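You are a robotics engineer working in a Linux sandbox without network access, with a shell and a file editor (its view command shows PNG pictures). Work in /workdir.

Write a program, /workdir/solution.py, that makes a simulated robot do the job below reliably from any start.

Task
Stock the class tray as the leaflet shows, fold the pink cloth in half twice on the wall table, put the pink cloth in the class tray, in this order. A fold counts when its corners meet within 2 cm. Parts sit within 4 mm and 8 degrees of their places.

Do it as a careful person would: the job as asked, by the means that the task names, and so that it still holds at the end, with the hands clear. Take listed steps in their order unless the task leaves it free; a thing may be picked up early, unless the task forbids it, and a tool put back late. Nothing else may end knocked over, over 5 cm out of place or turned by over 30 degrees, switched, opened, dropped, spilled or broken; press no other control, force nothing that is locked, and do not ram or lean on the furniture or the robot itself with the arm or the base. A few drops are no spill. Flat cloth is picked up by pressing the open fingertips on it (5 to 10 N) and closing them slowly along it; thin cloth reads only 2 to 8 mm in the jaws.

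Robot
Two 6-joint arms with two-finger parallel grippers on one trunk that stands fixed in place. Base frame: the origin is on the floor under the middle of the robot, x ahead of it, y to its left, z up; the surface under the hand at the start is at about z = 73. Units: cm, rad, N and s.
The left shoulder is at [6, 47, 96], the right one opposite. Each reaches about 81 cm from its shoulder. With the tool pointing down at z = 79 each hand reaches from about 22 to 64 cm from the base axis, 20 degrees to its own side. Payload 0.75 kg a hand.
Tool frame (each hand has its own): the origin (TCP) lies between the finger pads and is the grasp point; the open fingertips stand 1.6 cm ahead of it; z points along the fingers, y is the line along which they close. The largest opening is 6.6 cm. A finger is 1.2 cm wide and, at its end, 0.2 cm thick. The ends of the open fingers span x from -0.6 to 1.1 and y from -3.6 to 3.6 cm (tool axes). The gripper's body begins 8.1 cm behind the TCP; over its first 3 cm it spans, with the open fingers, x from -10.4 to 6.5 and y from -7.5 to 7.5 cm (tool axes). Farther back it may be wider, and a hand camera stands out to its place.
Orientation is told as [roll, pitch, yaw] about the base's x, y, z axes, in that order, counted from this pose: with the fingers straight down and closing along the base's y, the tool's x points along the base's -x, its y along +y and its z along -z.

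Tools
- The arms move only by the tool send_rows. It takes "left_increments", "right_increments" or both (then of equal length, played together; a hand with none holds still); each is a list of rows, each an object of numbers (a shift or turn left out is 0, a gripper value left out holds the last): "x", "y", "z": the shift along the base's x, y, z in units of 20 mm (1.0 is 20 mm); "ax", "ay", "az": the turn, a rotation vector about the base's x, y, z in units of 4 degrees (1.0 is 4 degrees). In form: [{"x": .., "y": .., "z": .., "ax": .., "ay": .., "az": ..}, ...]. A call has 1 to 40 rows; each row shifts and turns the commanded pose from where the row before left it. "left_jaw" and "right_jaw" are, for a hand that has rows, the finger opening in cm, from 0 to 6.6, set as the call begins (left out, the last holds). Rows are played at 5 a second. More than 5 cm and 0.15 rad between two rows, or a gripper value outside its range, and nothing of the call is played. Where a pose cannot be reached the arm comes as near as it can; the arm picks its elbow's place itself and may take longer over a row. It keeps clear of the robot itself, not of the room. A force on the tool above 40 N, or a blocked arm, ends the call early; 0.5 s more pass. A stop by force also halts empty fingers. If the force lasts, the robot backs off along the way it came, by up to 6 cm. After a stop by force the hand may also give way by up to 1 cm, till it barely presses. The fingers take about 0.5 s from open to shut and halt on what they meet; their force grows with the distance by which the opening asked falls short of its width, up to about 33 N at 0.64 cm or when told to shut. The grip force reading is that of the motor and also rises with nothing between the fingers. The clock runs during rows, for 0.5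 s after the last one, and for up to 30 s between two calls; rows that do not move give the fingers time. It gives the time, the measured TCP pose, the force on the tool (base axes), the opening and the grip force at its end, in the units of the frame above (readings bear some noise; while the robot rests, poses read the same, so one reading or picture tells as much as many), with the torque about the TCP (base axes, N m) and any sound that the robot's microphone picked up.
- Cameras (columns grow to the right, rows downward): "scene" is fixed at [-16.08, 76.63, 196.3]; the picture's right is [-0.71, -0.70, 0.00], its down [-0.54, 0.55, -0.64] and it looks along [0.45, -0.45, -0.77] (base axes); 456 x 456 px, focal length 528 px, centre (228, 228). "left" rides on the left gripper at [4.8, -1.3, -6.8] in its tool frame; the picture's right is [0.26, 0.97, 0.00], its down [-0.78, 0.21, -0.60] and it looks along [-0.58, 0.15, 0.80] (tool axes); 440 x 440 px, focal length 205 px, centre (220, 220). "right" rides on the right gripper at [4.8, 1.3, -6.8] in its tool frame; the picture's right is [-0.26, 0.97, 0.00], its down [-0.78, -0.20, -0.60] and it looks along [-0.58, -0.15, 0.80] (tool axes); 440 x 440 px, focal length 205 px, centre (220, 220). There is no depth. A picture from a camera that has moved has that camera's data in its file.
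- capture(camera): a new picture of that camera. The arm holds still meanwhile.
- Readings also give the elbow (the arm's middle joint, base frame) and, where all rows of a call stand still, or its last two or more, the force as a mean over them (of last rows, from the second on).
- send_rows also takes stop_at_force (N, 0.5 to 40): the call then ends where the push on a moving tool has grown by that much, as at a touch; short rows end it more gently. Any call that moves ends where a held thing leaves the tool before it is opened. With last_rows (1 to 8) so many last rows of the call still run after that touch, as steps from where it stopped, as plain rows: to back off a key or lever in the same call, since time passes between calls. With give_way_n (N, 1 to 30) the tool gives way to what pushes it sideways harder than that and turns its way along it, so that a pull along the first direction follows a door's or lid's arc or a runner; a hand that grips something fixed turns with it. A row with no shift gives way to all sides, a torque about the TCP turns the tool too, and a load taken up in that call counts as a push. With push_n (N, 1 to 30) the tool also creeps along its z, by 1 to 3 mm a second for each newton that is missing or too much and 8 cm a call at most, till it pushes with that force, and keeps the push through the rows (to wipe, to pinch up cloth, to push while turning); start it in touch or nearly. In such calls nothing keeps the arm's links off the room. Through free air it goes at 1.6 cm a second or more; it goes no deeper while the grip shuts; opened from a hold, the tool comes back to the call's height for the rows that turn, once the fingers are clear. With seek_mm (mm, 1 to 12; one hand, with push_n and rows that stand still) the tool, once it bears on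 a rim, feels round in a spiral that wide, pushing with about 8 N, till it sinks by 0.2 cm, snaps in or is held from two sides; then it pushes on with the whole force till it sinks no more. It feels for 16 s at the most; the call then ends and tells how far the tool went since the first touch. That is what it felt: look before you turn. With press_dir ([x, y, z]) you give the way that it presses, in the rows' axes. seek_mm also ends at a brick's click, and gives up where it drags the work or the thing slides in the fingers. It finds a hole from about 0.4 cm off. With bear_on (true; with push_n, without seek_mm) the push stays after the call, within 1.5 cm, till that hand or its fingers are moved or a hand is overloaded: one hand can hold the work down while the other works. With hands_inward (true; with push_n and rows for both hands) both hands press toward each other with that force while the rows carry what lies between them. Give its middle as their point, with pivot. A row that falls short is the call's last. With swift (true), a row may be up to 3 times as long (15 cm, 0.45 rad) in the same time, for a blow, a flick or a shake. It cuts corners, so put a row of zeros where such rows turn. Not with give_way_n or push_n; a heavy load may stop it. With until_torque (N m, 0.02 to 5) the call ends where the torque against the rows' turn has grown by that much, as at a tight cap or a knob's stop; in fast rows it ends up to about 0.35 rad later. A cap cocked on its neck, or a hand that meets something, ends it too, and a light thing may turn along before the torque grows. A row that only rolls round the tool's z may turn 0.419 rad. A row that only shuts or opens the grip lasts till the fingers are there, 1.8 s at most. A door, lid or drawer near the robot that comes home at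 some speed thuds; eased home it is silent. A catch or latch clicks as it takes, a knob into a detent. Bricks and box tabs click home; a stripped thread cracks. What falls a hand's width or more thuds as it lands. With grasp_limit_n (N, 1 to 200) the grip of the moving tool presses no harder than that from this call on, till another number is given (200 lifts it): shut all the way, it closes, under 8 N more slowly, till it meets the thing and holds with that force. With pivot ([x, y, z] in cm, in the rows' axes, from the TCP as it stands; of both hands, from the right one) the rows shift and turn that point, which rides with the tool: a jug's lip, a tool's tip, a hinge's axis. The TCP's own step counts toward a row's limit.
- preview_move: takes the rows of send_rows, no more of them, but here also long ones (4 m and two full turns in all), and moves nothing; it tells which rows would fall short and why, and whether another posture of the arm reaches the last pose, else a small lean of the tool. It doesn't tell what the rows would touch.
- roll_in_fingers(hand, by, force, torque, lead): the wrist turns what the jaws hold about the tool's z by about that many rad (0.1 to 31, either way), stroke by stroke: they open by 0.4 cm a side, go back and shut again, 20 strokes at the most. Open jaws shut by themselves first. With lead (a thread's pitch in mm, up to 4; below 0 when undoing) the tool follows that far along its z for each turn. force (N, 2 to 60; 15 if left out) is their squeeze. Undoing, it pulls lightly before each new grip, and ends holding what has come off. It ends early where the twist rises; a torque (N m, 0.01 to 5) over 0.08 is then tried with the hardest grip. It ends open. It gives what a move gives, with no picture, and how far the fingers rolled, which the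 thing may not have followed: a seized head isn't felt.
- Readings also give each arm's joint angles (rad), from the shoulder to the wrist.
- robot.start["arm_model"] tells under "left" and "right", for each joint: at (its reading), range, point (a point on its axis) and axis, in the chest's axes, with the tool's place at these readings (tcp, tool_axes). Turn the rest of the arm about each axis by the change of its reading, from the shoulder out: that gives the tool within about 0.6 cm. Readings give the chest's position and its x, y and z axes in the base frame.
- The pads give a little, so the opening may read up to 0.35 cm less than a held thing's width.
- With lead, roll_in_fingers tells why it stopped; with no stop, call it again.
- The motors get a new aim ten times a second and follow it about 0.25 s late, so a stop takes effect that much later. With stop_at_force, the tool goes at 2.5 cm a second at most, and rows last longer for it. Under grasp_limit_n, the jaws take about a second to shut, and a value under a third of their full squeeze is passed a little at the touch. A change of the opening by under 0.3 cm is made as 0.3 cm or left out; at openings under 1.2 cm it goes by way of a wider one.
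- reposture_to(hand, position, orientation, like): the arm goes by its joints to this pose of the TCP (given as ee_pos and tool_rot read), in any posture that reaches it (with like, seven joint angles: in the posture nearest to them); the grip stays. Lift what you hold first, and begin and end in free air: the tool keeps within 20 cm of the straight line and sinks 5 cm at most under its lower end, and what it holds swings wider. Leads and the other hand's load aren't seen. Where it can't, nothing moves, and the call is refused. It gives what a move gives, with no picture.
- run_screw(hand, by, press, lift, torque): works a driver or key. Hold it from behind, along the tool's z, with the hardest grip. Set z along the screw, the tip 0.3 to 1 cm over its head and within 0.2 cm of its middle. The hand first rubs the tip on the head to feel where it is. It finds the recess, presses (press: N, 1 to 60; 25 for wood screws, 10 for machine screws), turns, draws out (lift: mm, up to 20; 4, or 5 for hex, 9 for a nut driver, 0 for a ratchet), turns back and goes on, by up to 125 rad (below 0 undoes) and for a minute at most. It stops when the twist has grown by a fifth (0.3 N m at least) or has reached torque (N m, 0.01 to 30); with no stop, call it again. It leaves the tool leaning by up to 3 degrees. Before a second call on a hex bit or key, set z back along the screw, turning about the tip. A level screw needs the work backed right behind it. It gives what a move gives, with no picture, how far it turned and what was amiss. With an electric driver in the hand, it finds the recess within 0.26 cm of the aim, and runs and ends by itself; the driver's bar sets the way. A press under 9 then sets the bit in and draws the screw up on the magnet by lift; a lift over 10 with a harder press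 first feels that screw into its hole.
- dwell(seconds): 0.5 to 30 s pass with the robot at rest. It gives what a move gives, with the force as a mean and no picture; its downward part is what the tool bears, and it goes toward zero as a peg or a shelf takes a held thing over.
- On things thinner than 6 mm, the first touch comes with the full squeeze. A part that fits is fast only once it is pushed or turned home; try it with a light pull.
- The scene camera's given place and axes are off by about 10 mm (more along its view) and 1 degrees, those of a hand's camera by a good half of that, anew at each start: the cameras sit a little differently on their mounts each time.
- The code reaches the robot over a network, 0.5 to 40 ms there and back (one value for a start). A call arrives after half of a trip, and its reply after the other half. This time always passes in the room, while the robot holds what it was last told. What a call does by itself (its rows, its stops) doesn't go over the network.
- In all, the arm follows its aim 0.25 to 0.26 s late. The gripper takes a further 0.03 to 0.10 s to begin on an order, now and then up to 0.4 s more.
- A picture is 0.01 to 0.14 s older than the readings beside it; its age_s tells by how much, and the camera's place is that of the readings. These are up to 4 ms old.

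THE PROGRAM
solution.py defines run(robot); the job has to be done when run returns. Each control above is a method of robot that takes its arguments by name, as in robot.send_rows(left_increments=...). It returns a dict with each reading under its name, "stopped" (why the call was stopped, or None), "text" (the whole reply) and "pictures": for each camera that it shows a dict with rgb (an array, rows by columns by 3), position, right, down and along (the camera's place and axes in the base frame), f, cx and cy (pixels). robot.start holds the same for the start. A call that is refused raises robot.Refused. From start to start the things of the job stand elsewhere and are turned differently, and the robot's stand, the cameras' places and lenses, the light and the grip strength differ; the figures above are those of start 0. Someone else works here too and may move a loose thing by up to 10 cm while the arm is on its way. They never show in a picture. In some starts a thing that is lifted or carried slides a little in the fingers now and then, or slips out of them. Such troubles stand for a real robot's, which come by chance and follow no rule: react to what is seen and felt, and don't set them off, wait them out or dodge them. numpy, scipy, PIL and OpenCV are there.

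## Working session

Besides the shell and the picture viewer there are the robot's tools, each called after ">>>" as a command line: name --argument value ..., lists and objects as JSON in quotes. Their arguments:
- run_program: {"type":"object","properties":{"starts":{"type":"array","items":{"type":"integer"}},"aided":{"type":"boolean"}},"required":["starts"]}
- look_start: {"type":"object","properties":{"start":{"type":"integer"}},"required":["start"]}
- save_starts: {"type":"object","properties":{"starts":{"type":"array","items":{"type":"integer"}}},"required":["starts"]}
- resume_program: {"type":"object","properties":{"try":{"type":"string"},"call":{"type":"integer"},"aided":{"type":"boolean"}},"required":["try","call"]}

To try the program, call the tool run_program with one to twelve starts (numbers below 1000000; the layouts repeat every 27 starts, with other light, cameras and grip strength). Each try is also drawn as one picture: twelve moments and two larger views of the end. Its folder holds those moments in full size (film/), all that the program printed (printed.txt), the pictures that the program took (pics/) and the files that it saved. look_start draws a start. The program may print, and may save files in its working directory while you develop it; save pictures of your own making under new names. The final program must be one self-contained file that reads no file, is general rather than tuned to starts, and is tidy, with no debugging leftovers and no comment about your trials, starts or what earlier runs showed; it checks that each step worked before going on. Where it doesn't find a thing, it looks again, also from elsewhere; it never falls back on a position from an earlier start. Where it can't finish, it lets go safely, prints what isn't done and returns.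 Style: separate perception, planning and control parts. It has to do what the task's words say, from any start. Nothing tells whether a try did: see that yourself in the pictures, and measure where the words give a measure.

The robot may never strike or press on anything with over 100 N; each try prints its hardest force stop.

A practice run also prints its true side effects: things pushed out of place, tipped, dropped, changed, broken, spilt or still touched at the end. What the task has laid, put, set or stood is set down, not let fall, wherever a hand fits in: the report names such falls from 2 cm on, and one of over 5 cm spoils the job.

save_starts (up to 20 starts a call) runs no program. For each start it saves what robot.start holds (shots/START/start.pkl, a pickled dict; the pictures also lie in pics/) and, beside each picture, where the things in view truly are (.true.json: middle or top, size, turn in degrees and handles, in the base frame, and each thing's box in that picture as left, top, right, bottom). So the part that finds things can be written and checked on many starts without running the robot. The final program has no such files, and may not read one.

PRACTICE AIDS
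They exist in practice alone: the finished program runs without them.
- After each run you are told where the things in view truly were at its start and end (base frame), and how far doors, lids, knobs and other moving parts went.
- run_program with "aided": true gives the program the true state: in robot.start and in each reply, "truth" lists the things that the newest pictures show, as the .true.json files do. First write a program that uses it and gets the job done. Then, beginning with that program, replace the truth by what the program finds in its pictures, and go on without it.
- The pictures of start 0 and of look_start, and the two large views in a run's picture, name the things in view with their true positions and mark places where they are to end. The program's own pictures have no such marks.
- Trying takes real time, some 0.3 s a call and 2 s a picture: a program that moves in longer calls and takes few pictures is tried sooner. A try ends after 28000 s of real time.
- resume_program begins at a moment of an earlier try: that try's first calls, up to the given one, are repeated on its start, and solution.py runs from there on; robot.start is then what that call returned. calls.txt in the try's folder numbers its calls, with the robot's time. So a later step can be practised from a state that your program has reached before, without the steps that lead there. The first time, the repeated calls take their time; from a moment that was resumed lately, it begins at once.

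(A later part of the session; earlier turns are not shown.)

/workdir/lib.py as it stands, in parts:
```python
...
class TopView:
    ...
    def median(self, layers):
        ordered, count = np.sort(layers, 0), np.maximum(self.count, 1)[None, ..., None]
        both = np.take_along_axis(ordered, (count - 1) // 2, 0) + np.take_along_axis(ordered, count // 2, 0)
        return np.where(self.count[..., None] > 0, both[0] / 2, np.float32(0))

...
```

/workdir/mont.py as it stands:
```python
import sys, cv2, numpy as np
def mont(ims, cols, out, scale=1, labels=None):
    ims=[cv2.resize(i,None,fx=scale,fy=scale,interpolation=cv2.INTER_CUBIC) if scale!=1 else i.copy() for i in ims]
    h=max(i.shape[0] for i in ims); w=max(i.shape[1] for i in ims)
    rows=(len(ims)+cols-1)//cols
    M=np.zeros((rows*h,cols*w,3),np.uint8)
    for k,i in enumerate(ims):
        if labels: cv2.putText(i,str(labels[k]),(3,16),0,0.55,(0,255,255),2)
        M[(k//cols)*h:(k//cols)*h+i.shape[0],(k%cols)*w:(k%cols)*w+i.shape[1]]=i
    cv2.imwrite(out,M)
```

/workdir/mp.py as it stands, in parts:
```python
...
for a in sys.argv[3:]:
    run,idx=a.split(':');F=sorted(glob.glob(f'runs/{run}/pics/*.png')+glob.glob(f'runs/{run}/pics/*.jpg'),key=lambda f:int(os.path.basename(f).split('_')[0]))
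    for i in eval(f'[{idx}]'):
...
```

View /workdir/runs/096_start2040/m.png

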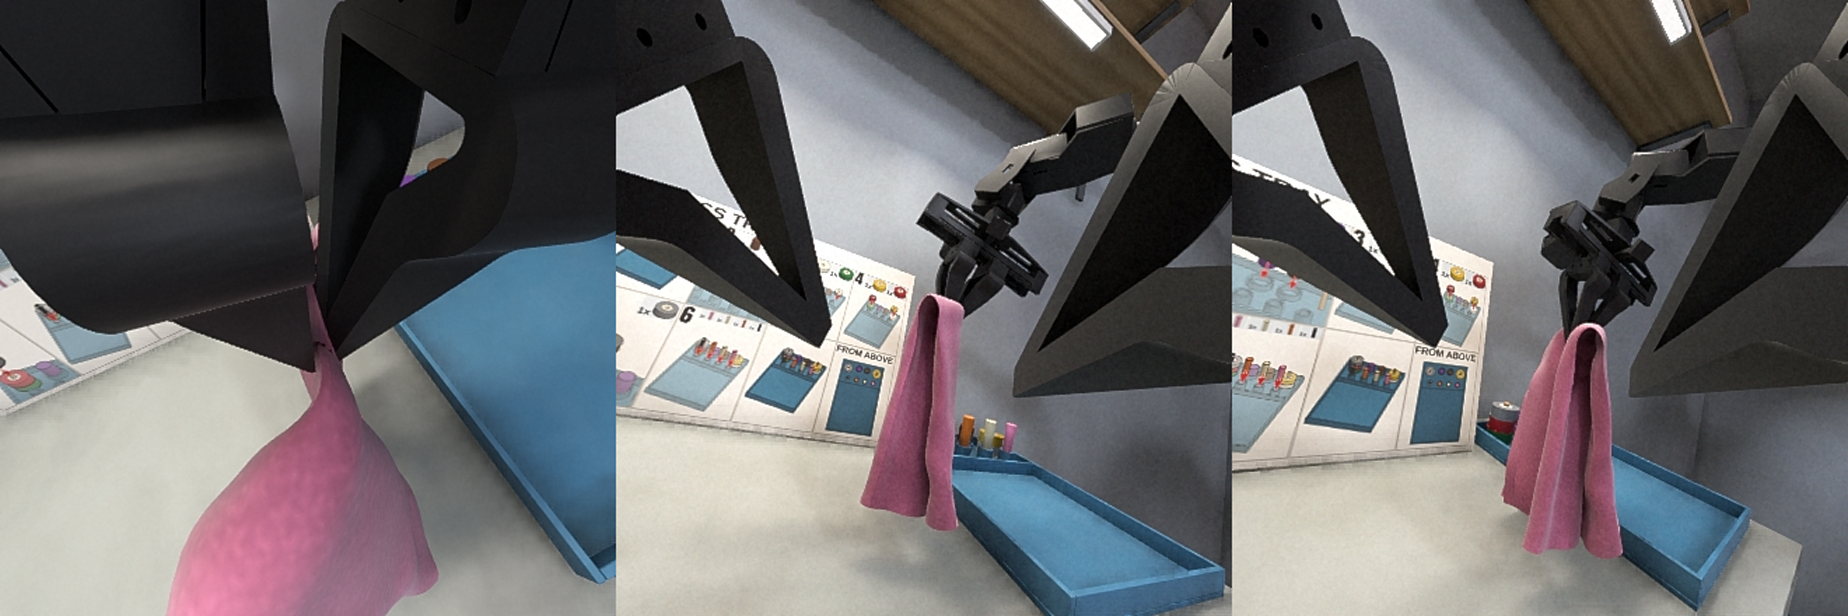

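```bash
cd /workdir; for s in 2025 2035 2040 2044; do ls runs/092_start$s/pics | grep -v json | sort -n | tail -n 12 | tr '\n' ' '; echo; done
cat > me.py <<'E'
"""enhanced crops round the pink cloth: me.py cols size run:idx..."""
import sys,glob,cv2,numpy as np,os
cols,size=int(sys.argv[1]),int(sys.argv[2]);T=[]
for a in sys.argv[3:]:
    run,idx=a.split(':');F=sorted(glob.glob(f'runs/{run}/pics/*.png')+glob.glob(f'runs/{run}/pics/*.jpg'),key=lambda f:int(os.path.basename(f).split('_')[0]))
    for i in eval(f'[{idx}]'):
        im=cv2.imread(F[i])[::-1,::-1].astype(np.float32)
        m=(np.log(im[...,2]+6)-np.log(im[...,1]+6)>0.3)&(im[...,2]>60)&(im[...,0]>im[...,1]*0.95)
        n,lab,st,_=cv2.connectedComponentsWithStats(m.astype(np.uint8));k=1+np.argmax(st[1:,4]);x,y,w,h=st[k,:4];s=max(w,h)+16
        g=cv2.GaussianBlur(im.mean(2),(0,0),0.7);lo,hi=np.percentile(g[lab==k],[1,99.5])
        g=np.clip((g-lo)/(hi-lo)*220+20,0,255)
        M=np.float32([[size/s,0,-(x+w/2-s/2)*size/s],[0,size/s,-(y+h/2-s/2)*size/s]])
        o=cv2.cvtColor(cv2.warpAffine(g,M,(size,size),flags=cv2.INTER_CUBIC).clip(0,255).astype(np.uint8),cv2.COLOR_GRAY2BGR)
        cv2.putText(o,run[-4:]+' '+os.path.basename(F[i])[:-4],(3,16),0,0.55,(0,255,255),2);T.append(o)
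while len(T)%cols: T.append(T[0]*0)
cv2.imwrite('v/m.png',np.vstack([np.hstack(T[i:i+cols]) for i in range(0,len(T),cols)]))
E
python me.py 4 440 092_start2025:-6,-5 092_start2035:-4,-3 092_start2040:-4,-3 092_start2044:-4,-3
```

```text
687_left.png 699_left.png 701_left.png 702_right.png 704_left.png 705_right.png 717_right.png 719_right.png 736_right.png 738_right.png 758_right.png 760_right.png 
680_right.png 705_left.png 707_left.png 719_left.png 721_left.png 722_right.png 724_left.png 725_right.png 737_right.png 739_right.png 758_right.png 760_right.png 
676_left.png 688_left.png 690_left.png 691_right.png 693_left.png 694_right.png 696_left.png 697_right.png 708_right.png 710_right.png 730_right.png 732_right.png 
645_right.png 670_left.png 672_left.png 684_left.png 686_left.png 687_right.png 689_left.png 690_right.png 702_right.png 704_right.png 724_right.png 726_right.png 
```

View /workdir/v/m.png

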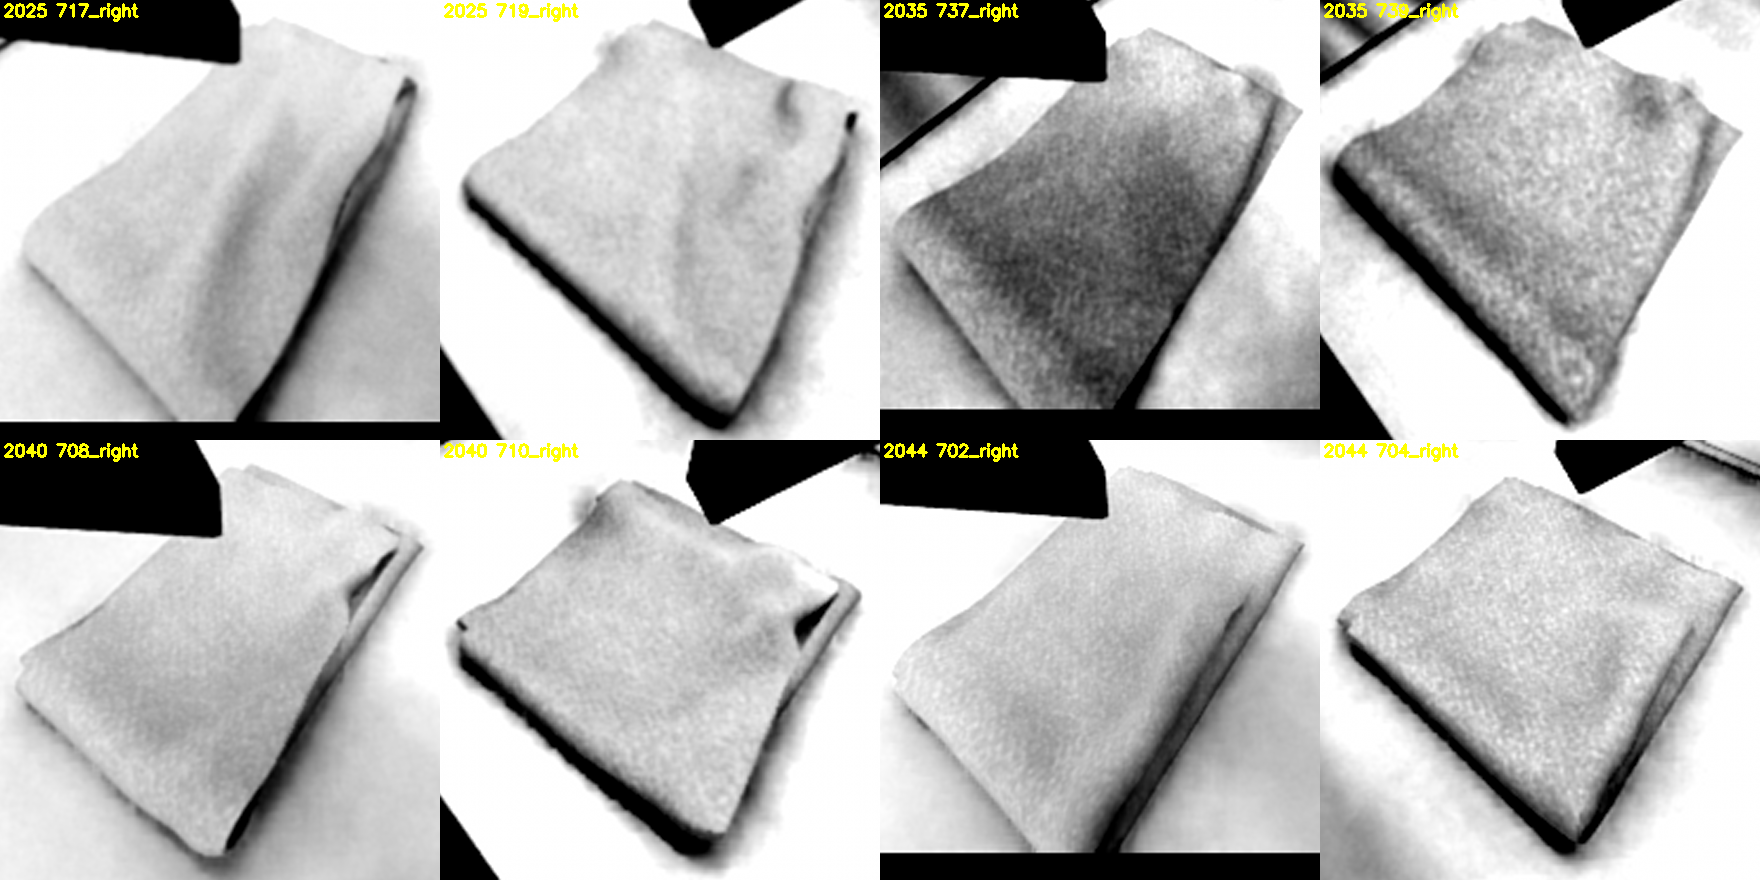

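```bash
cd /workdir; cat > t80.py <<'E'
import sys,glob,re,numpy as np
np.set_printoptions(precision=1,suppress=True,linewidth=190,sign=' ',floatmode='fixed')
def C(l): return np.array([list(map(float,x.split()[-3:] if i<3 else x.split()[:3])) for i,x in enumerate(l.split('|'))])
R=[]
for f in sorted(sum([glob.glob(f'runs/{r}_start*/out.txt') for r in sys.argv[1:]],[])):
    L=open(f).read().split('\n');g=lambda k:[l for l in L if re.match(r'P \d+ '+k,l) and '|' in l]
    s=[l for l in L if l.startswith('stowed') and '|' in l]
    if not(s and g('done') and g('spine') and g('stow')): continue
    d=C(g('done')[-1]);u=C(g('under')[-1]);sp=C(g('spine')[-1]);h=C(g('stow')[0]);b=C(s[-1]);l=g('stow')[0]
    tip=np.array(list(map(float,l.split('tip')[1].strip(' []').split()[:3])))
    hl=np.linalg.norm(h-tip,axis=1);a=C(g('under')[0])
    w=float(g('spine')[-1].split('tip')[0].split()[-1])
    R.append((b[2,1]-b[3,1]-d[2,0]+d[3,0],f[5:8]+'_'+f.split('start')[1].split('/')[0].ljust(4),len(g('spine')),w,'strip',np.array([a[0,1]-a[3,1],a[1,1]-a[2,1]]),'table',d[:3,0]-d[3,0],'spine',sp[:3,0]-sp[3,0],'A3',sp[3,0].round(1),'hang',hl[:3]-hl[3],hl[3].round(1),'tray',b[:3,1]-b[3,1]))
R.sort(key=lambda r:r[0]);print(len(R))
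for r in R[:14]+R[-3:]: print(f'{r[0]:.1f}',*r[1:])
E
python t80.py 08[0-9]
```

```text
Traceback (most recent call last):
  File "/workdir/t80.py", line 10, in <module>
    tip=np.array(list(map(float,l.split('tip')[1].strip(' []').split()[:3])))
                 ~~~~^^^^^^^^^^^^^^^^^^^^^^^^^^^^^^^^^^^^^^^^^^^^^^^^^^^^^^^
ValueError: could not convert string to float: '17.84]'
```

```bash
cd /workdir; sed -i "s/l.split('tip')\[1\].strip(' \[\]').split()\[:3\]/l.split('tip')[1].replace('[',' ').replace(']',' ').split()[:3]/" t80.py; python t80.py 08[0-9]
```

```text
77
-1.8 084_374  2 0.24 strip [-0.5  0.3] table [ 0.3 -1.0 -0.8] spine [ 0.3 -0.8 -0.7] A3 15.9 hang [ 0.2 -0.9 -1.1] 15.9 tray [ 0.3 -2.2 -2.6]
-1.7 085_378  1 0.28 strip [-0.2  0.1] table [ 0.6  1.3  1.5] spine [ 0.6  1.3  1.2] A3 16.5 hang [ 0.5  0.8  0.1] 15.9 tray [ 0.5  0.5 -0.2]
-1.6 086_415  1 0.2 strip [-0.7  0.5] table [ 0.8  1.2  1.7] spine [ 0.7  1.2  1.7] A3 17.6 hang [ 0.7  0.8  0.5] 16.8 tray [ 0.6  0.5  0.1]
-1.5 085_399  1 0.22 strip [-0.5  0.1] table [ 0.8  1.6  1.9] spine [ 0.8  1.6  1.5] A3 16.9 hang [ 0.7  0.8  0.3] 16.6 tray [ 0.7  0.7  0.4]
-1.5 088_454  1 0.34 strip [ 0.3  1.3] table [ 1.4 -0.3  0.7] spine [ 1.5 -0.2  0.3] A3 16.6 hang [ 1.0  0.4 -0.5] 16.0 tray [ 1.0  0.3 -0.8]
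-1.4 089_1023 1 0.23 strip [ 1.8  0.0] table [-0.5 -1.6 -2.4] spine [-0.4 -1.5 -2.4] A3 15.1 hang [-0.2 -0.2 -2.6] 15.6 tray [-1.2 -1.2 -3.8]
-1.3 085_381  1 0.2 strip [-0.3  0.1] table [ 0.7  1.0  1.4] spine [ 0.7  1.1  1.3] A3 18.1 hang [ 0.5  0.7  0.3] 17.1 tray [ 0.5  0.5  0.1]
-1.2 088_440  1 0.24 strip [-0.6  0.2] table [ 0.7  0.0  0.3] spine [ 0.7  0.0  0.3] A3 16.1 hang [ 0.4 -0.0 -0.2] 15.4 tray [ 0.2 -0.3 -0.9]
-1.2 089_1025 2 0.23 strip [-0.4  0.1] table [ 0.8  1.2  1.3] spine [ 0.9  1.4  1.2] A3 15.6 hang [ 0.5  0.6  0.0] 15.0 tray [ 0.6  0.5  0.1]
-1.2 087_125  1 0.24 strip [-0.6  0.2] table [ 1.0  0.0  0.7] spine [ 1.0  0.0  0.7] A3 16.3 hang [ 0.5 -0.0 -0.3] 15.6 tray [ 0.5 -0.2 -0.5]
-1.1 087_122  1 0.24 strip [-0.5  0.2] table [ 0.9 -0.7  0.2] spine [ 0.9 -0.5  0.1] A3 16.0 hang [ 0.4 -0.3 -0.5] 15.2 tray [ 0.4 -0.5 -0.9]
-1.1 085_388  1 0.38 strip [ 0.3  1.1] table [ 0.9  0.3  1.2] spine [ 0.9  0.5  0.8] A3 18.0 hang [ 0.8  0.4 -0.1] 16.5 tray [ 0.9  0.7  0.1]
-1.1 084_369  1 0.26 strip [ 0.1  1.3] table [ 0.6  0.1  0.8] spine [ 0.6  0.2  0.4] A3 14.9 hang [ 0.4 -0.1 -0.5] 15.7 tray [ 0.3  0.0 -0.3]
-1.1 088_446  1 0.24 strip [-0.6  0.2] table [ 0.9 -0.2  0.3] spine [ 0.9 -0.1  0.4] A3 16.0 hang [ 0.5  0.0 -0.2] 15.3 tray [ 0.2 -0.4 -0.8]
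0.5 089_1010 1 0.23 strip [-0.1 -0.2] table [ 0.4 -0.8 -0.9] spine [ 0.4 -0.4 -0.4] A3 15.7 hang [ 0.4  0.7 -0.5] 15.2 tray [ 0.4  0.8 -0.4]
0.9 084_364  1 0.22 strip [ 0.0  1.2] table [ 0.2 -1.4 -1.5] spine [ 0.2 -1.3 -1.4] A3 16.7 hang [ 0.4  0.6 -1.0] 16.7 tray [ 0.4  0.5 -0.6]
0.9 083_334  1 0.35 strip [-0.2  1.5] table [ 0.4  0.8  1.1] spine [ 0.4  1.2  1.4] A3 13.6 hang [ 0.4  2.3  1.5] 14.5 tray [ 0.6  2.3  2.0]
```

```bash
cd /workdir; cat > t81.py <<'E'
import sys,glob,re,numpy as np
np.set_printoptions(precision=2,suppress=True,linewidth=190,sign=' ',floatmode='fixed')
def C(l): return np.array([list(map(float,x.split()[-3:] if i<3 else x.split()[:3])) for i,x in enumerate(l.split('|'))])
def tip(l): return np.array(list(map(float,l.split('tip')[1].replace('[',' ').replace(']',' ').split()[:3])))
R=[]
for f in sorted(sum([glob.glob(f'runs/{r}_start*/out.txt') for r in sys.argv[1:]],[])):
    L=open(f).read().split('\n');g=lambda k:[l for l in L if re.match(r'P \d+ '+k,l) and '|' in l]
    if not(g('done') and g('shut') and g('closed')): continue
    s,c,d=g('shut')[0],g('closed')[0],g('done')[0]
    S,Cc,D=C(s),C(c),C(d)
    row=[tip(s)[0]-S[1,0],tip(s)[0]-S[2,0],S[1,1]-tip(s)[1],S[2,1]-tip(s)[1],Cc[3,0]-tip(c)[0],Cc[0,0]-tip(c)[0],Cc[1,0]-tip(c)[0],Cc[2,0]-tip(c)[0],D[1,0]-tip(c)[0],D[2,0]-tip(c)[0],D[3,0]-Cc[3,0],D[1,0]-D[3,0],D[2,0]-D[3,0]]
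    R.append(row);print(f[5:8]+'_'+f.split('start')[1].split('/')[0].ljust(4),np.array(row))
R=np.array(R);print('bite1 bite2 y1 y2 A3 A0 H1c H2c H1d H2d dA H1 H2');print(R.mean(0));print(R.std(0));print(np.corrcoef(R.T)[-2:])
E
python t81.py 088 089
```

```text
088_436  [ 1.71  1.21  2.61  2.41  3.39  3.59  1.89  1.89  3.29  3.39  0.00 -0.10  0.00]
088_440  [ 1.63  1.53  2.41  2.31  2.40  3.10  0.70  1.00  2.40  2.70  0.00  0.00  0.30]
088_441  [ 1.15  1.25  2.90  2.70  2.50  3.40  0.50  1.20  2.30  3.20  0.00 -0.20  0.70]
088_443  [ 1.25  1.15  2.30  2.10  2.76  3.56  1.66  2.06  3.36  3.66  0.00  0.60  0.90]
088_444  [ 1.70  1.50  2.45  2.25  3.18  3.58  1.48  1.48  3.58  3.68  0.00  0.40  0.50]
088_446  [ 0.92  1.02  3.02  2.72  2.64  3.44  1.14  1.54  2.44  2.94  0.00 -0.20  0.30]
088_450  [ 1.29  1.09  2.65  2.35  2.80  3.60  1.50  1.90  3.00  3.10  0.00  0.20  0.30]
088_451  [ 1.54  1.74  2.41  2.21  2.63  3.03  0.03  0.83  2.03  3.03  0.00 -0.60  0.40]
088_454  [ 0.81  1.91  2.55  2.05  2.03  3.43  0.53  2.33  1.73  2.73  0.00 -0.30  0.70]
088_455  [ 1.39  1.59  2.92  2.52  2.31  2.91  0.61  1.21  2.11  2.41  0.00 -0.20  0.10]
088_456  [ 1.06  0.96  2.83  2.43  2.67  3.47  0.37  0.77  1.87  2.17  0.00 -0.80 -0.50]
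088_458  [ 1.33  1.43  2.23  2.13  2.40  3.20  0.10  1.20  2.10  2.70  0.00 -0.30  0.30]
089_1001 [ 1.73  1.13  2.05  1.75  2.68  2.98  0.98  0.98  2.58  2.18  0.00 -0.10 -0.50]
089_1004 [ 1.27  0.37  2.37  2.17  2.51  2.91 -0.29 -0.19  2.01  1.81  0.00 -0.50 -0.70]
089_1007 [ 1.57  1.67  2.47  2.47  2.45  3.15  0.25  0.95  2.25  2.95  0.00 -0.20  0.50]
089_1010 [ 0.88 -0.32  2.31  2.21  3.19  3.59  0.39  0.19  2.39  2.29  0.00 -0.80 -0.90]
089_1012 [ 1.95  1.45  2.33  2.03  3.08  3.08  1.48  1.58  3.18  3.08  0.00  0.10  0.00]
089_1017 [ 0.49 -0.61  2.95  2.65  2.69  3.39 -0.21 -0.31  1.99  2.19  0.00 -0.70 -0.50]
089_1019 [ 1.31  1.51  2.39  2.19  2.82  3.52  0.52  1.02  2.32  2.62  0.00 -0.50 -0.20]
089_1020 [ 1.64  0.74  2.88  2.78  2.03  2.63 -0.57 -0.67  2.03  2.03  0.00  0.00  0.00]
089_1022 [ 1.38  0.98  2.86  2.66  2.63  3.23  0.53  0.83  2.03  1.83  0.00 -0.60 -0.80]
089_1023 [ 1.46  0.06  2.85  2.65  3.46  2.96  0.66  0.36  1.86  1.06  0.00 -1.60 -2.40]
089_1024 [ 1.46  1.26  2.54  2.44  3.40  3.80  2.10  2.20  3.70  3.70  0.00  0.30  0.30]
089_1025 [ 1.38  1.48  2.00  1.90  2.46  3.26  0.56  1.36  3.66  3.76  0.00  1.20  1.30]
bite1 bite2 y1 y2 A3 A0 H1c H2c H1d H2d dA H1 H2
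[ 1.35  1.09  2.55  2.34  2.71  3.28  0.70  1.07  2.51  2.72  0.00 -0.20  0.00]
[ 0.33  0.62  0.29  0.27  0.39  0.29  0.68  0.76  0.61  0.68  0.00  0.54  0.74]
[[ 0.31  0.50 -0.44 -0.39 -0.16  0.21  0.43  0.51  0.78  0.81   nan  1.00  0.82]
 [ 0.06  0.68 -0.29 -0.27 -0.41  0.26  0.22  0.55  0.46  0.85   nan  0.82  1.00]]
numpy/lib/_function_base_impl.py:3065: RuntimeWarning: invalid value encountered in divide
  c /= stddev[:, None]
numpy/lib/_function_base_impl.py:3066: RuntimeWarning: invalid value encountered in divide
  c /= stddev[None, :]
```

```bash
cd /workdir; cat > t82.py <<'E'
import sys,glob,re,numpy as np
np.set_printoptions(precision=1,suppress=True,linewidth=190,sign=' ',floatmode='fixed')
def C(l): return np.array([list(map(float,x.split()[-3:] if i<3 else x.split()[:3])) for i,x in enumerate(l.split('|'))])
for f in sorted(sum([glob.glob(f'runs/{r}_start*/out.txt') for r in sys.argv[1:]],[])):
    L=open(f).read().split('\n');g=lambda k:[l for l in L if re.match(r'P \d+ '+k,l) and '|' in l]
    if not(g('done') and g('shut') and g('closed')): continue
    F=[C(l) for l in g('f1')];U=C(g('under')[0]);S=C(g('shut')[0]);st=[C(l.split('T')[-1]) for l in L if re.match(r' +\d+ strip',l)]
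    d=lambda c:np.array([c[2,0]-c[1,0],c[3,0]-c[0,0]])
    print(f[5:8]+'_'+f.split('start')[1].split('/')[0].ljust(4),'turned',d(F[1]),'laid',d(F[2]),'strip',d(st[-1]),'under',U[1:3,0],'shut',S[1:3,0],'miss',[l.split()[-1] for l in L if 'missing' in l],'pinch',[l.split('[')[1][:-1] for l in L if l.startswith('P pinch')][-1])
E
python t82.py 088 089
```

```text
088_436  turned [ 0.4 -0.3] laid [ 0.4 -0.3] strip [ 0.4 -0.2] under [-1.9 -1.2] shut [-2.0 -1.5] miss ['1.56', '-0.38'] pinch  2.4 -0.8  1.5 -1.4
088_440  turned [ 0.0 -0.8] laid [-0.2 -0.7] strip [-0.2 -0.6] under [-1.3 -1.1] shut [-1.3 -1.2] miss ['0.21'] pinch  1.8 -1.5  1.6 -1.6
088_441  turned [ 0.0 -0.9] laid [-0.3 -0.9] strip [ 0.0 -0.8] under [-1.2 -1.1] shut [-1.0 -1.1] miss ['0.77', '-0.04'] pinch  1.7 -1.6  1.1 -1.9
088_443  turned [-0.1 -0.9] laid [-0.2 -1.0] strip [ 0.0 -0.8] under [-1.0 -0.9] shut [-1.2 -1.1] miss ['0.59', '-0.04'] pinch  1.7 -1.3  1.5 -1.8
088_444  turned [ 0.2 -0.4] laid [ 0.0 -0.5] strip [ 0.2 -0.3] under [-1.6 -1.3] shut [-1.6 -1.4] miss ['0.59', '-0.04'] pinch  1.9 -1.4  1.6 -1.4
088_446  turned [-0.2 -0.9] laid [-0.3 -0.8] strip [-0.2 -0.8] under [-0.8 -0.6] shut [-0.8 -0.9] miss ['0.74', '0.14'] pinch  2.3 -0.9  1.4 -1.9
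088_450  turned [ 0.1 -0.7] laid [-0.1 -0.8] strip [ 0.0 -0.8] under [-0.8 -0.8] shut [-1.1 -0.9] miss ['0.09'] pinch  1.9 -1.2  1.8 -1.6
088_451  turned [ 0.2 -0.5] laid [-0.1 -0.4] strip [-0.1 -0.3] under [-1.6 -1.4] shut [-1.5 -1.7] miss ['0.04'] pinch  1.7 -1.6  1.7 -1.6
088_454  turned [-1.3 -2.1] laid [-0.5 -1.5] strip [-0.4 -1.5] under [-0.6 -0.3] shut [-0.9 -2.0] miss ['-0.36'] pinch  2.2 -0.7  1.4 -1.5
088_455  turned [-0.1 -0.6] laid [-0.1 -0.6] strip [ 0.0 -0.5] under [-1.4 -1.2] shut [-1.2 -1.4] miss ['0.45', '0.07'] pinch  1.3 -1.6  1.2 -1.8
088_456  turned [ 0.0  0.9] laid [-0.3 -0.8] strip [-0.1 -0.8] under [ 0.3  0.5] shut [-0.7 -0.6] miss ['0.25'] pinch  1.9 -1.4  1.2 -1.8
088_458  turned [-0.3 -1.0] laid [-0.6 -0.9] strip [-0.4 -0.8] under [-1.1 -1.1] shut [-1.2 -1.3] miss ['0.77', '-0.05'] pinch  1.6 -1.4  1.7 -1.5
089_1001 turned [ 0.4 -0.3] laid [ 0.3 -0.3] strip [ 0.4 -0.2] under [ 0.6  0.9] shut [-1.6 -1.0] miss ['0.67', '0.13'] pinch  2.  -1.1  1.4 -1.9
089_1004 turned [ 0.1 -0.2] laid [ 0.1 -0.1] strip [ 0.3 -0.1] under [ 0.1  0.9] shut [-0.9  0.0] miss ['0.32'] pinch  1.7 -1.5  0.9 -2. 
089_1007 turned [-0.1 -0.7] laid [-0.2 -0.7] strip [-0.2 -0.7] under [-1.2 -1.0] shut [-1.1 -1.2] miss ['0.75', '0.16'] pinch  1.4 -1.5  1.5 -1.6
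089_1010 turned [ 0.2 -0.4] laid [ 0.2 -0.4] strip [ 0.2 -0.4] under [ 0.8  1.4] shut [-0.5  0.7] miss ['0.22'] pinch  1.9 -1.   1.5 -1.6
089_1012 turned [ 0.7 -0.1] laid [ 0.3  0.0] strip [ 0.4  0.0] under [-1.8 -1.3] shut [-1.6 -1.1] miss ['-0.08'] pinch  2.2 -1.   1.7 -1.5
089_1017 turned [ 0.1 -0.8] laid [-0.1 -0.7] strip [ 0.0 -0.7] under [ 1.0  1.6] shut [ 0.0  1.1] miss ['0.84', '0.30'] pinch  2.  -1.5  1.5 -1.7
089_1019 turned [-0.1 -0.7] laid [-0.4 -0.7] strip [-0.2 -0.7] under [-1.3 -1.3] shut [-1.1 -1.3] miss ['0.69', '0.05'] pinch  1.1 -1.6  1.9 -1.5
089_1020 turned [ 0.1 -0.6] laid [ 0.2 -0.6] strip [ 0.2 -0.6] under [-1.3 -0.5] shut [-1.4 -0.5] miss ['0.18'] pinch  1.9 -1.1  1.2 -1.6
089_1022 turned [ 0.1 -0.5] laid [ 0.0 -0.7] strip [ 0.1 -0.6] under [-0.6 -0.5] shut [-0.9 -0.5] miss ['0.28'] pinch  1.8 -1.3  1.3 -1.8
089_1023 turned [ 0.7 -0.2] laid [ 0.7  0.0] strip [ 0.9  0.1] under [-1.1  0.3] shut [-1.8 -0.4] miss ['-0.35'] pinch  1.7 -1.3  1.4 -1.9
089_1024 turned [ 0.1 -0.6] laid [ 0.0 -0.5] strip [ 0.1 -0.5] under [-1.3 -1.0] shut [-1.1 -0.9] miss ['-0.10'] pinch  1.7 -1.1  1.3 -1.9
089_1025 turned [-0.1 -0.8] laid [-0.2 -0.8] strip [ 0.0 -0.8] under [-1.0 -0.6] shut [-0.9 -1.0] miss ['0.82', '0.33'] pinch  1.6 -1.6  1.6 -1.4
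```

```bash
cd /workdir; for s in 1017 1010 1004 1019; do grep -E "^P [0-9]+ (under|shut)|scoop " runs/089_start$s/out.txt | head -3 | cut -c1-190; done; A=""; for s in 1017 1010 1004 1019; do n=$(grep -E "^P [0-9]+ under" runs/089_start$s/out.txt | head -1 | awk '{print $2}'); m=$(grep -E "^P [0-9]+ shut" runs/089_start$s/out.txt | head -1 | awk '{print $2}'); A="$A 089_start$s:$n 089_start$s:$m 089_start$s:$((m+1))"; done; cat md.py | head -20; python md.py x 6 300 $A
```

```text
  scoop 0
P 629 under 32.2 -0.3 0.1 | 1.0 -0.4 4.1 | 1.6 -0.3 2.7 | 31.5 -0.1 0.1 spread 31.5 6.01 tip [ 0.76 -4.59  2.63] miss [ 0.07  0.02 -0.07]
P 634 shut 32.1 -0.3 0.1 | 0.0 -0.1 3.8 | 1.1 -0.4 3.2 | 31.5 -0.1 0.1 spread 32.3 0.20 tip [ 0.49 -3.05  1.15]
  scoop 0
P 610 under 32.2 0.4 0.1 | 0.8 -1.0 3.9 | 1.4 -0.8 2.7 | 31.8 0.5 0.1 spread 31.7 5.96 tip [ 0.57 -4.5   2.52] miss [-0.04  0.11 -0.18]
P 615 shut 32.2 0.4 0.1 | -0.5 -0.5 3.3 | 0.7 -0.6 2.7 | 31.8 0.5 0.1 spread 32.9 0.20 tip [ 0.38 -2.81  1.  ]
  scoop 0
P 654 under 32.0 -1.4 0.1 | 0.1 -1.0 3.9 | 0.9 -0.9 2.6 | 31.9 -1.0 0.1 spread 32.1 5.98 tip [ 0.78 -4.58  2.7 ] miss [0.08 0.03 0.01]
P 659 shut 32.0 -1.4 0.1 | -0.9 -0.5 3.4 | 0.0 -0.7 2.8 | 31.9 -1.0 0.1 spread 33.1 0.18 tip [ 0.37 -2.87  1.07]
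  scoop 0
P 628 under 31.8 -1.6 0.1 | -1.3 -0.2 2.7 | -1.3 -0.4 2.2 | 31.1 -1.1 0.1 spread 33.2 5.97 tip [ 0.32 -4.47  2.4 ] miss [-0.1   0.13 -0.29]
P 633 shut 31.7 -1.6 0.1 | -1.1 -0.4 3.6 | -1.3 -0.6 3.0 | 31.1 -1.1 0.1 spread 33.1 0.19 tip [ 0.21 -2.79  1.05]
import sys,glob,cv2,numpy as np
from mont import mont
# md.py run cols size n1 n2 ...  (crop: c0 c1 c2 c3 through env)
import os
run,cols,size=sys.argv[1],int(sys.argv[2]),int(sys.argv[3]);ims=[];L=[]
crop=list(map(int,os.environ.get('CROP','0 880 0 880').split()))
for n in sys.argv[4:]:
    r=run
    if ':' in n: r,n=n.split(':')
    im=cv2.imread(f'runs/{r}/d{int(n):04d}.jpg')[crop[0]:crop[1],crop[2]:crop[3]];ims.append(cv2.resize(im,None,fx=size/im.shape[1],fy=size/im.shape[1],interpolation=cv2.INTER_AREA));L.append(n)
mont(ims,cols,'v/m.png',1,L)
```

View /workdir/v/m.png

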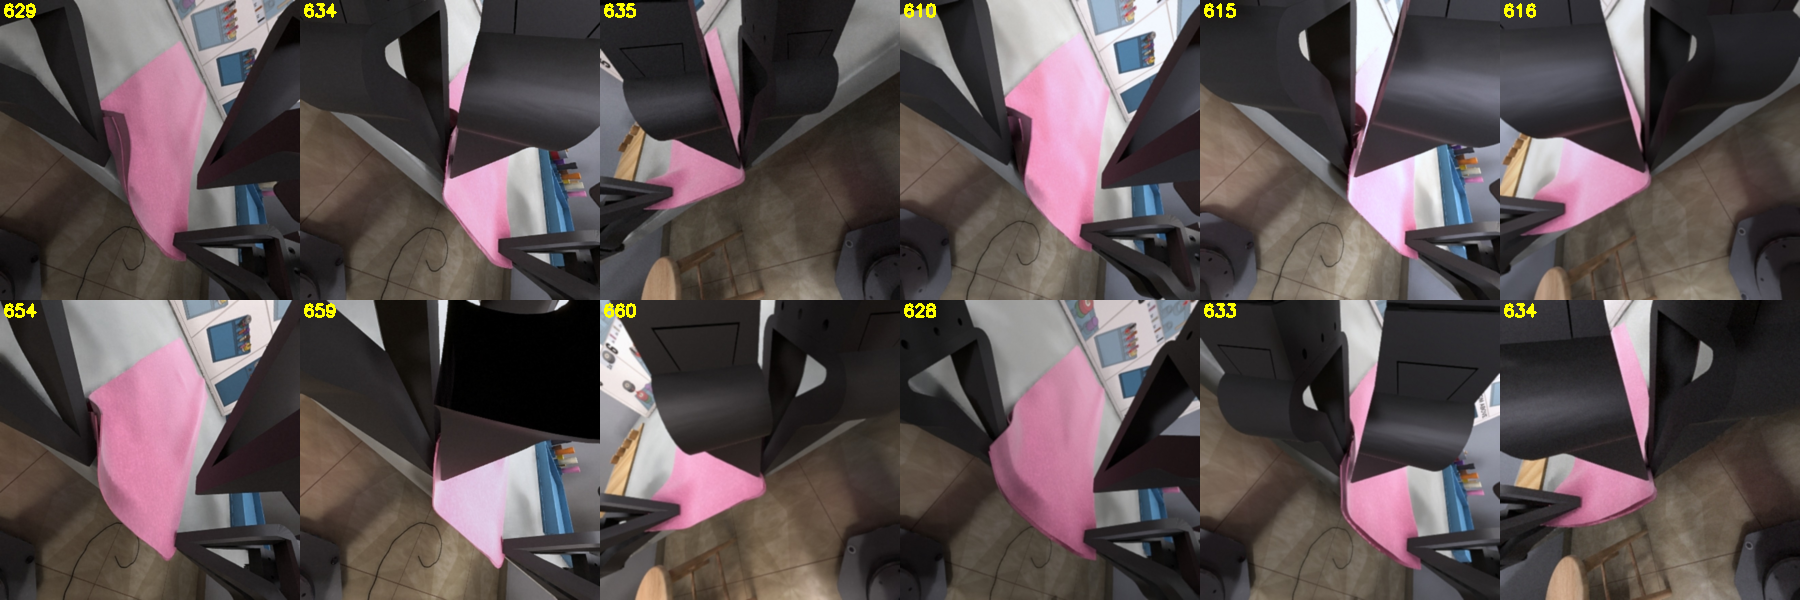

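```bash
cd /workdir; cat > t83.py <<'E'
import sys,glob,re,numpy as np
np.set_printoptions(precision=1,suppress=True,linewidth=190,sign=' ',floatmode='fixed')
def C(l): return np.array([list(map(float,x.split()[-3:] if i<3 else x.split()[:3])) for i,x in enumerate(l.split('|'))])
def tip(l): return np.array(list(map(float,l.split('tip')[1].replace('[',' ').replace(']',' ').split()[:3])))
R=[]
for f in sorted(sum([glob.glob(f'runs/{r}_start*/out.txt') for r in sys.argv[1:]],[])):
    L=open(f).read().split('\n');g=lambda k:[l for l in L if re.match(r'P \d+ '+k,l) and '|' in l]
    if not(g('shut') and g('under')): continue
    no=int(f.split('start')[1].split('/')[0]);xf=32.25 if no%27 in (0,1,2,4,5,9,10,14,15,16,17,18,20,23,24,26) else 27.25
    U=C(g('under')[0]);S=C(g('shut')[0]);st=[C(l.split('T')[-1]) for l in L if re.match(r' +\d+ strip',l) and '|' in l]
    if not st: continue
    s=st[-1];D=C(g('done')[0]) if g('done') else np.zeros((4,3))
    R.append((xf-s[2,0],f[5:8]+'_'+str(no).ljust(4),'over',xf-s[1:3,0],'z',s[1:3,2]-73,'moved',U[1:3,0]+xf-s[1:3,0],'bite',tip(g('shut')[0])[0]-S[1:3,0],'done',D[1:3,0]-D[3,0]))
R.sort(key=lambda r:r[0]);print(len(R))
o=np.array([r[0] for r in R]);m=np.array([r[7][1] for r in R]);b=np.array([r[9] for r in R])
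for a,c in ((0,.9),(.9,1.1),(1.1,1.3),(1.3,1.5),(1.5,1.7),(1.7,2),(2,4)):
    k=(o>=a)&(o<c);print(a,c,k.sum(),'slipped',(m[k]>1.2).sum(),'bite',b[k].mean(0),b[k].std(0))
for r in R[-14:]: print(*r[1:])
E
python t83.py 07[6-9] 08[0-9] 2>&1 | grep -v -i warn
```

```text
  k=(o>=a)&(o<c);print(a,c,k.sum(),'slipped',(m[k]>1.2).sum(),'bite',b[k].mean(0),b[k].std(0))
  ret = um.true_divide(
  ret = _var(a, axis=axis, dtype=dtype, out=out, ddof=ddof,
  arrmean = um.true_divide(arrmean, div, out=arrmean,
  ret = um.true_divide(
112
0 0.9 1 slipped 0 bite [ 2.8 -0.3] [ 0.0  0.0]
0.9 1.1 0 slipped 0 bite [ nan  nan] [ nan  nan]
1.1 1.3 2 slipped 1 bite [ 1.3  0.7] [ 0.1  0.3]
1.3 1.5 7 slipped 6 bite [ 0.9  0.2] [ 0.6  0.7]
1.5 1.7 12 slipped 7 bite [ 1.1  0.6] [ 0.6  0.7]
1.7 2 20 slipped 4 bite [ 1.4  1.3] [ 0.4  0.5]
2 4 70 slipped 18 bite [ 1.7  1.6] [ 0.6  0.7]
078_286  over [ 2.6  2.6] z [-1.0 -1.7] moved [ 0.8  1.4] bite [ 1.4  1.2] done [-0.2  0.5]
078_291  over [ 2.6  2.6] z [-0.7 -1.6] moved [ 0.4  0.7] bite [ 2.3  2.5] done [ 0.4  1.7]
084_352  over [ 2.1  2.6] z [-0.4 -0.9] moved [ 0.6  0.6] bite [ 1.7  2.2] done [-0.7  0.2]
076_16   over [ 2.9  2.6] z [-1.2 -1.5] moved [-0.4 -0.2] bite [ 2.6  2.0] done [ 0.2  0.5]
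076_5    over [ 2.6  2.6] z [-1.1 -1.5] moved [-0.4 -0.2] bite [ 2.1  1.9] done [ 0.2  0.5]
078_280  over [ 2.8  2.6] z [-1.1 -1.5] moved [-0.1 -0.2] bite [ 2.3  2.3] done [ 0.6  1.2]
077_275  over [ 2.8  2.8] z [-0.8 -1.3] moved [-0.1 -0.1] bite [ 2.1  2.2] done [ 0.5  0.9]
077_280  over [ 3.1  2.8] z [-1.4 -1.8] moved [-0.2 -0.1] bite [ 2.9  2.7] done [ 1.0  1.4]
078_306  over [ 2.9  2.8] z [-1.4 -1.8] moved [ 1.0  1.6] bite [ 1.9  2.1] done [ 0.9  1.3]
077_306  over [ 3.2  2.9] z [-0.9 -1.5] moved [ 0.6  0.6] bite [ 2.2  2.1] done [ 0.9  1.5]
083_333  over [ 3.1  2.9] z [-1.2 -1.5] moved [ 0.9  1.6] bite [ 2.2  2.2] done [ 0.5  0.9]
086_415  over [ 2.9  2.9] z [-1.1 -1.8] moved [-0.0  0.1] bite [ 2.8  2.9] done [ 1.2  1.7]
076_7    over [ 2.6  3.1] z [-0.4 -1.7] moved [-0.1  0.1] bite [ 1.3  2.3] done [-0.9  0.5]
083_326  over [ 3.8  3.4] z [-2.2 -2.1] moved [-0.4 -0.0] bite [ 3.8  3.1] done [ 0.9  0.6]
```

```bash
cd /workdir; cat >> t83.py <<'E'
print('flap')
Q=[]
for f in sorted(sum([glob.glob(f'runs/{r}_start*/out.txt') for r in sys.argv[1:]],[])):
    L=open(f).read().split('\n');g=lambda k:[l for l in L if re.match(r'P \d+ '+k,l) and '|' in l]
    if not(g('shut') and g('under') and g('done') and g('closed')): continue
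    no=int(f.split('start')[1].split('/')[0]);xf=32.25 if no%27 in (0,1,2,4,5,9,10,14,15,16,17,18,20,23,24,26) else 27.25
    st=[C(l.split('T')[-1]) for l in L if re.match(r' +\d+ strip',l) and '|' in l];D=C(g('done')[0]);c=g('closed')[0];ms=float([l for l in L if 'missing' in l][-1].split()[-1])
    Q.append([xf-st[-1][1:3,0].mean(),*(D[1:3,0]-tip(c)[0]),*(D[1:3,1]-tip(c)[1]),D[3,0]-tip(c)[0],D[0,0]-tip(c)[0],D[3,1]-tip(c)[1],D[0,1]-tip(c)[1],ms])
Q=np.array(Q);np.set_printoptions(precision=2)
for a,c in ((0,1.7),(1.7,2),(2,2.3),(2.3,2.6),(2.6,4)):
    k=(Q[:,0]>=a)&(Q[:,0]<c);print(a,c,k.sum(),Q[k].mean(0),Q[k].std(0))
E
python t83.py 08[3-9] 2>&1 | sed -n '/flap/,$p'
```

```text
flap
0 1.7 22 [ 1.56  2.35  2.58  4.27  3.69  2.63  3.18  3.97  3.76  0.22] [ 0.12  0.47  0.53  0.53  0.47  0.43  0.39  0.37  0.44  0.11]
1.7 2 17 [ 1.85  2.36  2.67  4.05  3.39  2.37  3.01  3.77  3.66  0.04] [ 0.08  0.54  0.68  0.50  0.73  0.58  0.55  0.56  0.67  0.12]
2 2.3 26 [ 2.14  2.49  2.80  3.97  3.25  2.38  2.97  3.84  3.60 -0.05] [ 0.10  0.76  0.59  0.38  0.49  0.60  0.56  0.74  0.69  0.17]
2.3 2.6 14 [ 2.41  2.32  2.66  3.91  2.56  2.69  3.14  3.61  3.76 -0.04] [ 0.07  0.62  0.59  0.67  0.97  0.75  0.58  1.36  1.13  0.25]
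2.6 4 3 [ 3.15  3.79  3.99  3.19  2.46  2.92  3.49  3.09  2.56 -0.44] [ 0.29  0.56  0.23  1.24  1.02  0.59  0.34  0.94  0.80  0.15]
```

```bash
cd /workdir; cat > t84.py <<'E'
import sys,glob,re,numpy as np
np.set_printoptions(precision=2,suppress=True,linewidth=190,sign=' ',floatmode='fixed')
def C(l): return np.array([list(map(float,x.split()[-3:] if i<3 else x.split()[:3])) for i,x in enumerate(l.split('|'))])
def tip(l): return np.array(list(map(float,l.split('tip')[1].replace('[',' ').replace(']',' ').split()[:3])))
sp=lambda c:np.linalg.norm(c[:,None]-c,axis=2).max()
print('A3-tip H1-tip H2-tip | table A0 H1 H2 (x) A0 H1 H2 (y) spread | tray A0 H1 H2 spread')
for r in sys.argv[1:]:
  Q=[]
  for f in sorted(glob.glob(f'runs/{r}_start*/out.txt')):
    L=open(f).read().split('\n');g=lambda k:[l for l in L if re.match(r'P \d+ '+k,l) and '|' in l]
    s=[l for l in L if l.startswith('stowed') and '|' in l]
    if not(g('done') and g('closed') and s): continue
    D=C(g('done')[0]);c=g('closed')[0];b=C(s[-1])
    Q.append([*(D[[3,1,2],0]-tip(c)[0]),*(D[:3,0]-D[3,0]),*(D[:3,1]-D[3,1]),sp(D),*(b[:3,1]-b[3,1]),sp(b)])
  if Q: Q=np.array(Q);print(r,len(Q),np.median(Q,0));print('   sd ',Q.std(0));print('      ',np.sort(Q[:,9]),np.sort(Q[:,-1]))
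E
python t84.py 083 084 085 086 087 088 089
```

```text
A3-tip H1-tip H2-tip | table A0 H1 H2 (x) A0 H1 H2 (y) spread | tray A0 H1 H2 spread
083 7 [ 2.63  2.85  2.80  0.70  0.30  0.60 -0.30  0.50 -0.40  1.67  0.50  0.30 -0.10  1.36]
   sd  [ 0.88  1.24  0.97  0.30  0.66  0.79  0.31  0.44  0.40  0.39  0.16  1.06  1.08  0.72]
       [ 0.95  1.03  1.57  1.67  1.71  1.86  2.09] [ 0.44  0.57  1.14  1.36  1.46  2.30  2.47]
084 11 [ 2.78  2.08  2.56  0.50 -0.70  0.00 -0.20  0.00 -0.90  1.57  0.40  0.00 -0.60  1.00]
   sd  [ 0.64  0.55  0.44  0.30  0.46  0.67  0.40  0.49  0.52  0.48  0.19  0.72  0.66  0.69]
       [ 0.92  1.12  1.24  1.32  1.32  1.57  1.75  1.93  2.14  2.19  2.49] [ 0.71  0.75  0.79  0.97  1.00  1.00  1.12  1.30  1.42  1.80  3.22]
085 12 [ 1.80  2.67  2.93  0.55  0.90  1.05 -0.30  0.45 -0.15  1.56  0.60  0.60  0.10  1.18]
   sd  [ 0.38  0.38  0.38  0.18  0.47  0.52  0.21  0.66  0.67  0.50  2.82  2.80  0.71  4.51]
       [ 0.76  0.94  1.17  1.25  1.42  1.49  1.63  1.81  2.10  2.11  2.15  2.38] [  0.55   0.70   0.77   0.92   0.99   1.07   1.30   1.71   1.77   2.67  10.67  15.28]
086 12 [ 2.51  2.67  2.92  0.60 -0.05  0.40 -0.30 -0.15 -0.70  1.61  0.45  0.30 -0.20  1.04]
   sd  [ 0.46  0.72  0.65  0.24  0.71  0.78  0.21  1.09  1.17  0.97  0.37  0.51  0.59  0.62]
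       [ 0.85  0.85  0.91  1.00  1.21  1.45  1.77  1.90  1.90  2.41  2.60  4.35] [ 0.79  0.81  0.92  0.95  1.00  1.01  1.06  1.09  1.65  2.06  2.07  2.82]
087 11 [ 2.59  2.29  2.79  0.70 -0.30  0.20 -0.30  0.10 -0.40  1.36  0.40 -0.20 -0.60  1.02]
   sd  [ 0.38  0.26  0.43  0.22  0.36  0.56  0.31  0.37  0.42  0.35  0.39  0.46  0.48  0.41]
       [ 0.81  0.88  0.93  1.12  1.17  1.36  1.45  1.49  1.49  1.72  2.00] [ 0.91  0.94  1.01  1.02  1.02  1.02  1.02  1.14  1.24  1.44  2.41]
088 12 [ 2.63  2.35  2.98  0.80 -0.20  0.30 -0.30  0.25 -0.35  1.20  0.45  0.15 -0.60  1.23]
   sd  [ 0.35  0.60  0.45  0.29  0.37  0.35  0.24  0.44  0.31  0.34  0.22  0.35  0.34  0.39]
       [ 0.85  0.88  0.99  0.99  1.07  1.14  1.26  1.44  1.56  1.64  1.79  1.84] [ 0.46  0.61  0.77  1.10  1.15  1.17  1.28  1.41  1.42  1.49  1.51  1.87]
089 12 [ 2.69  2.29  2.24  0.50 -0.35 -0.35 -0.15  0.30 -0.25  1.46  0.40  0.00 -0.60  1.21]
   sd  [ 0.41  0.63  0.76  0.35  0.66  0.87  0.54  0.49  0.46  0.64  0.46  0.56  0.98  0.83]
       [ 0.54  0.88  0.92  1.14  1.19  1.45  1.47  1.50  1.58  1.64  1.71  3.25] [ 0.55  0.63  0.93  1.00  1.05  1.21  1.22  1.27  1.29  1.30  1.31  3.93]
```

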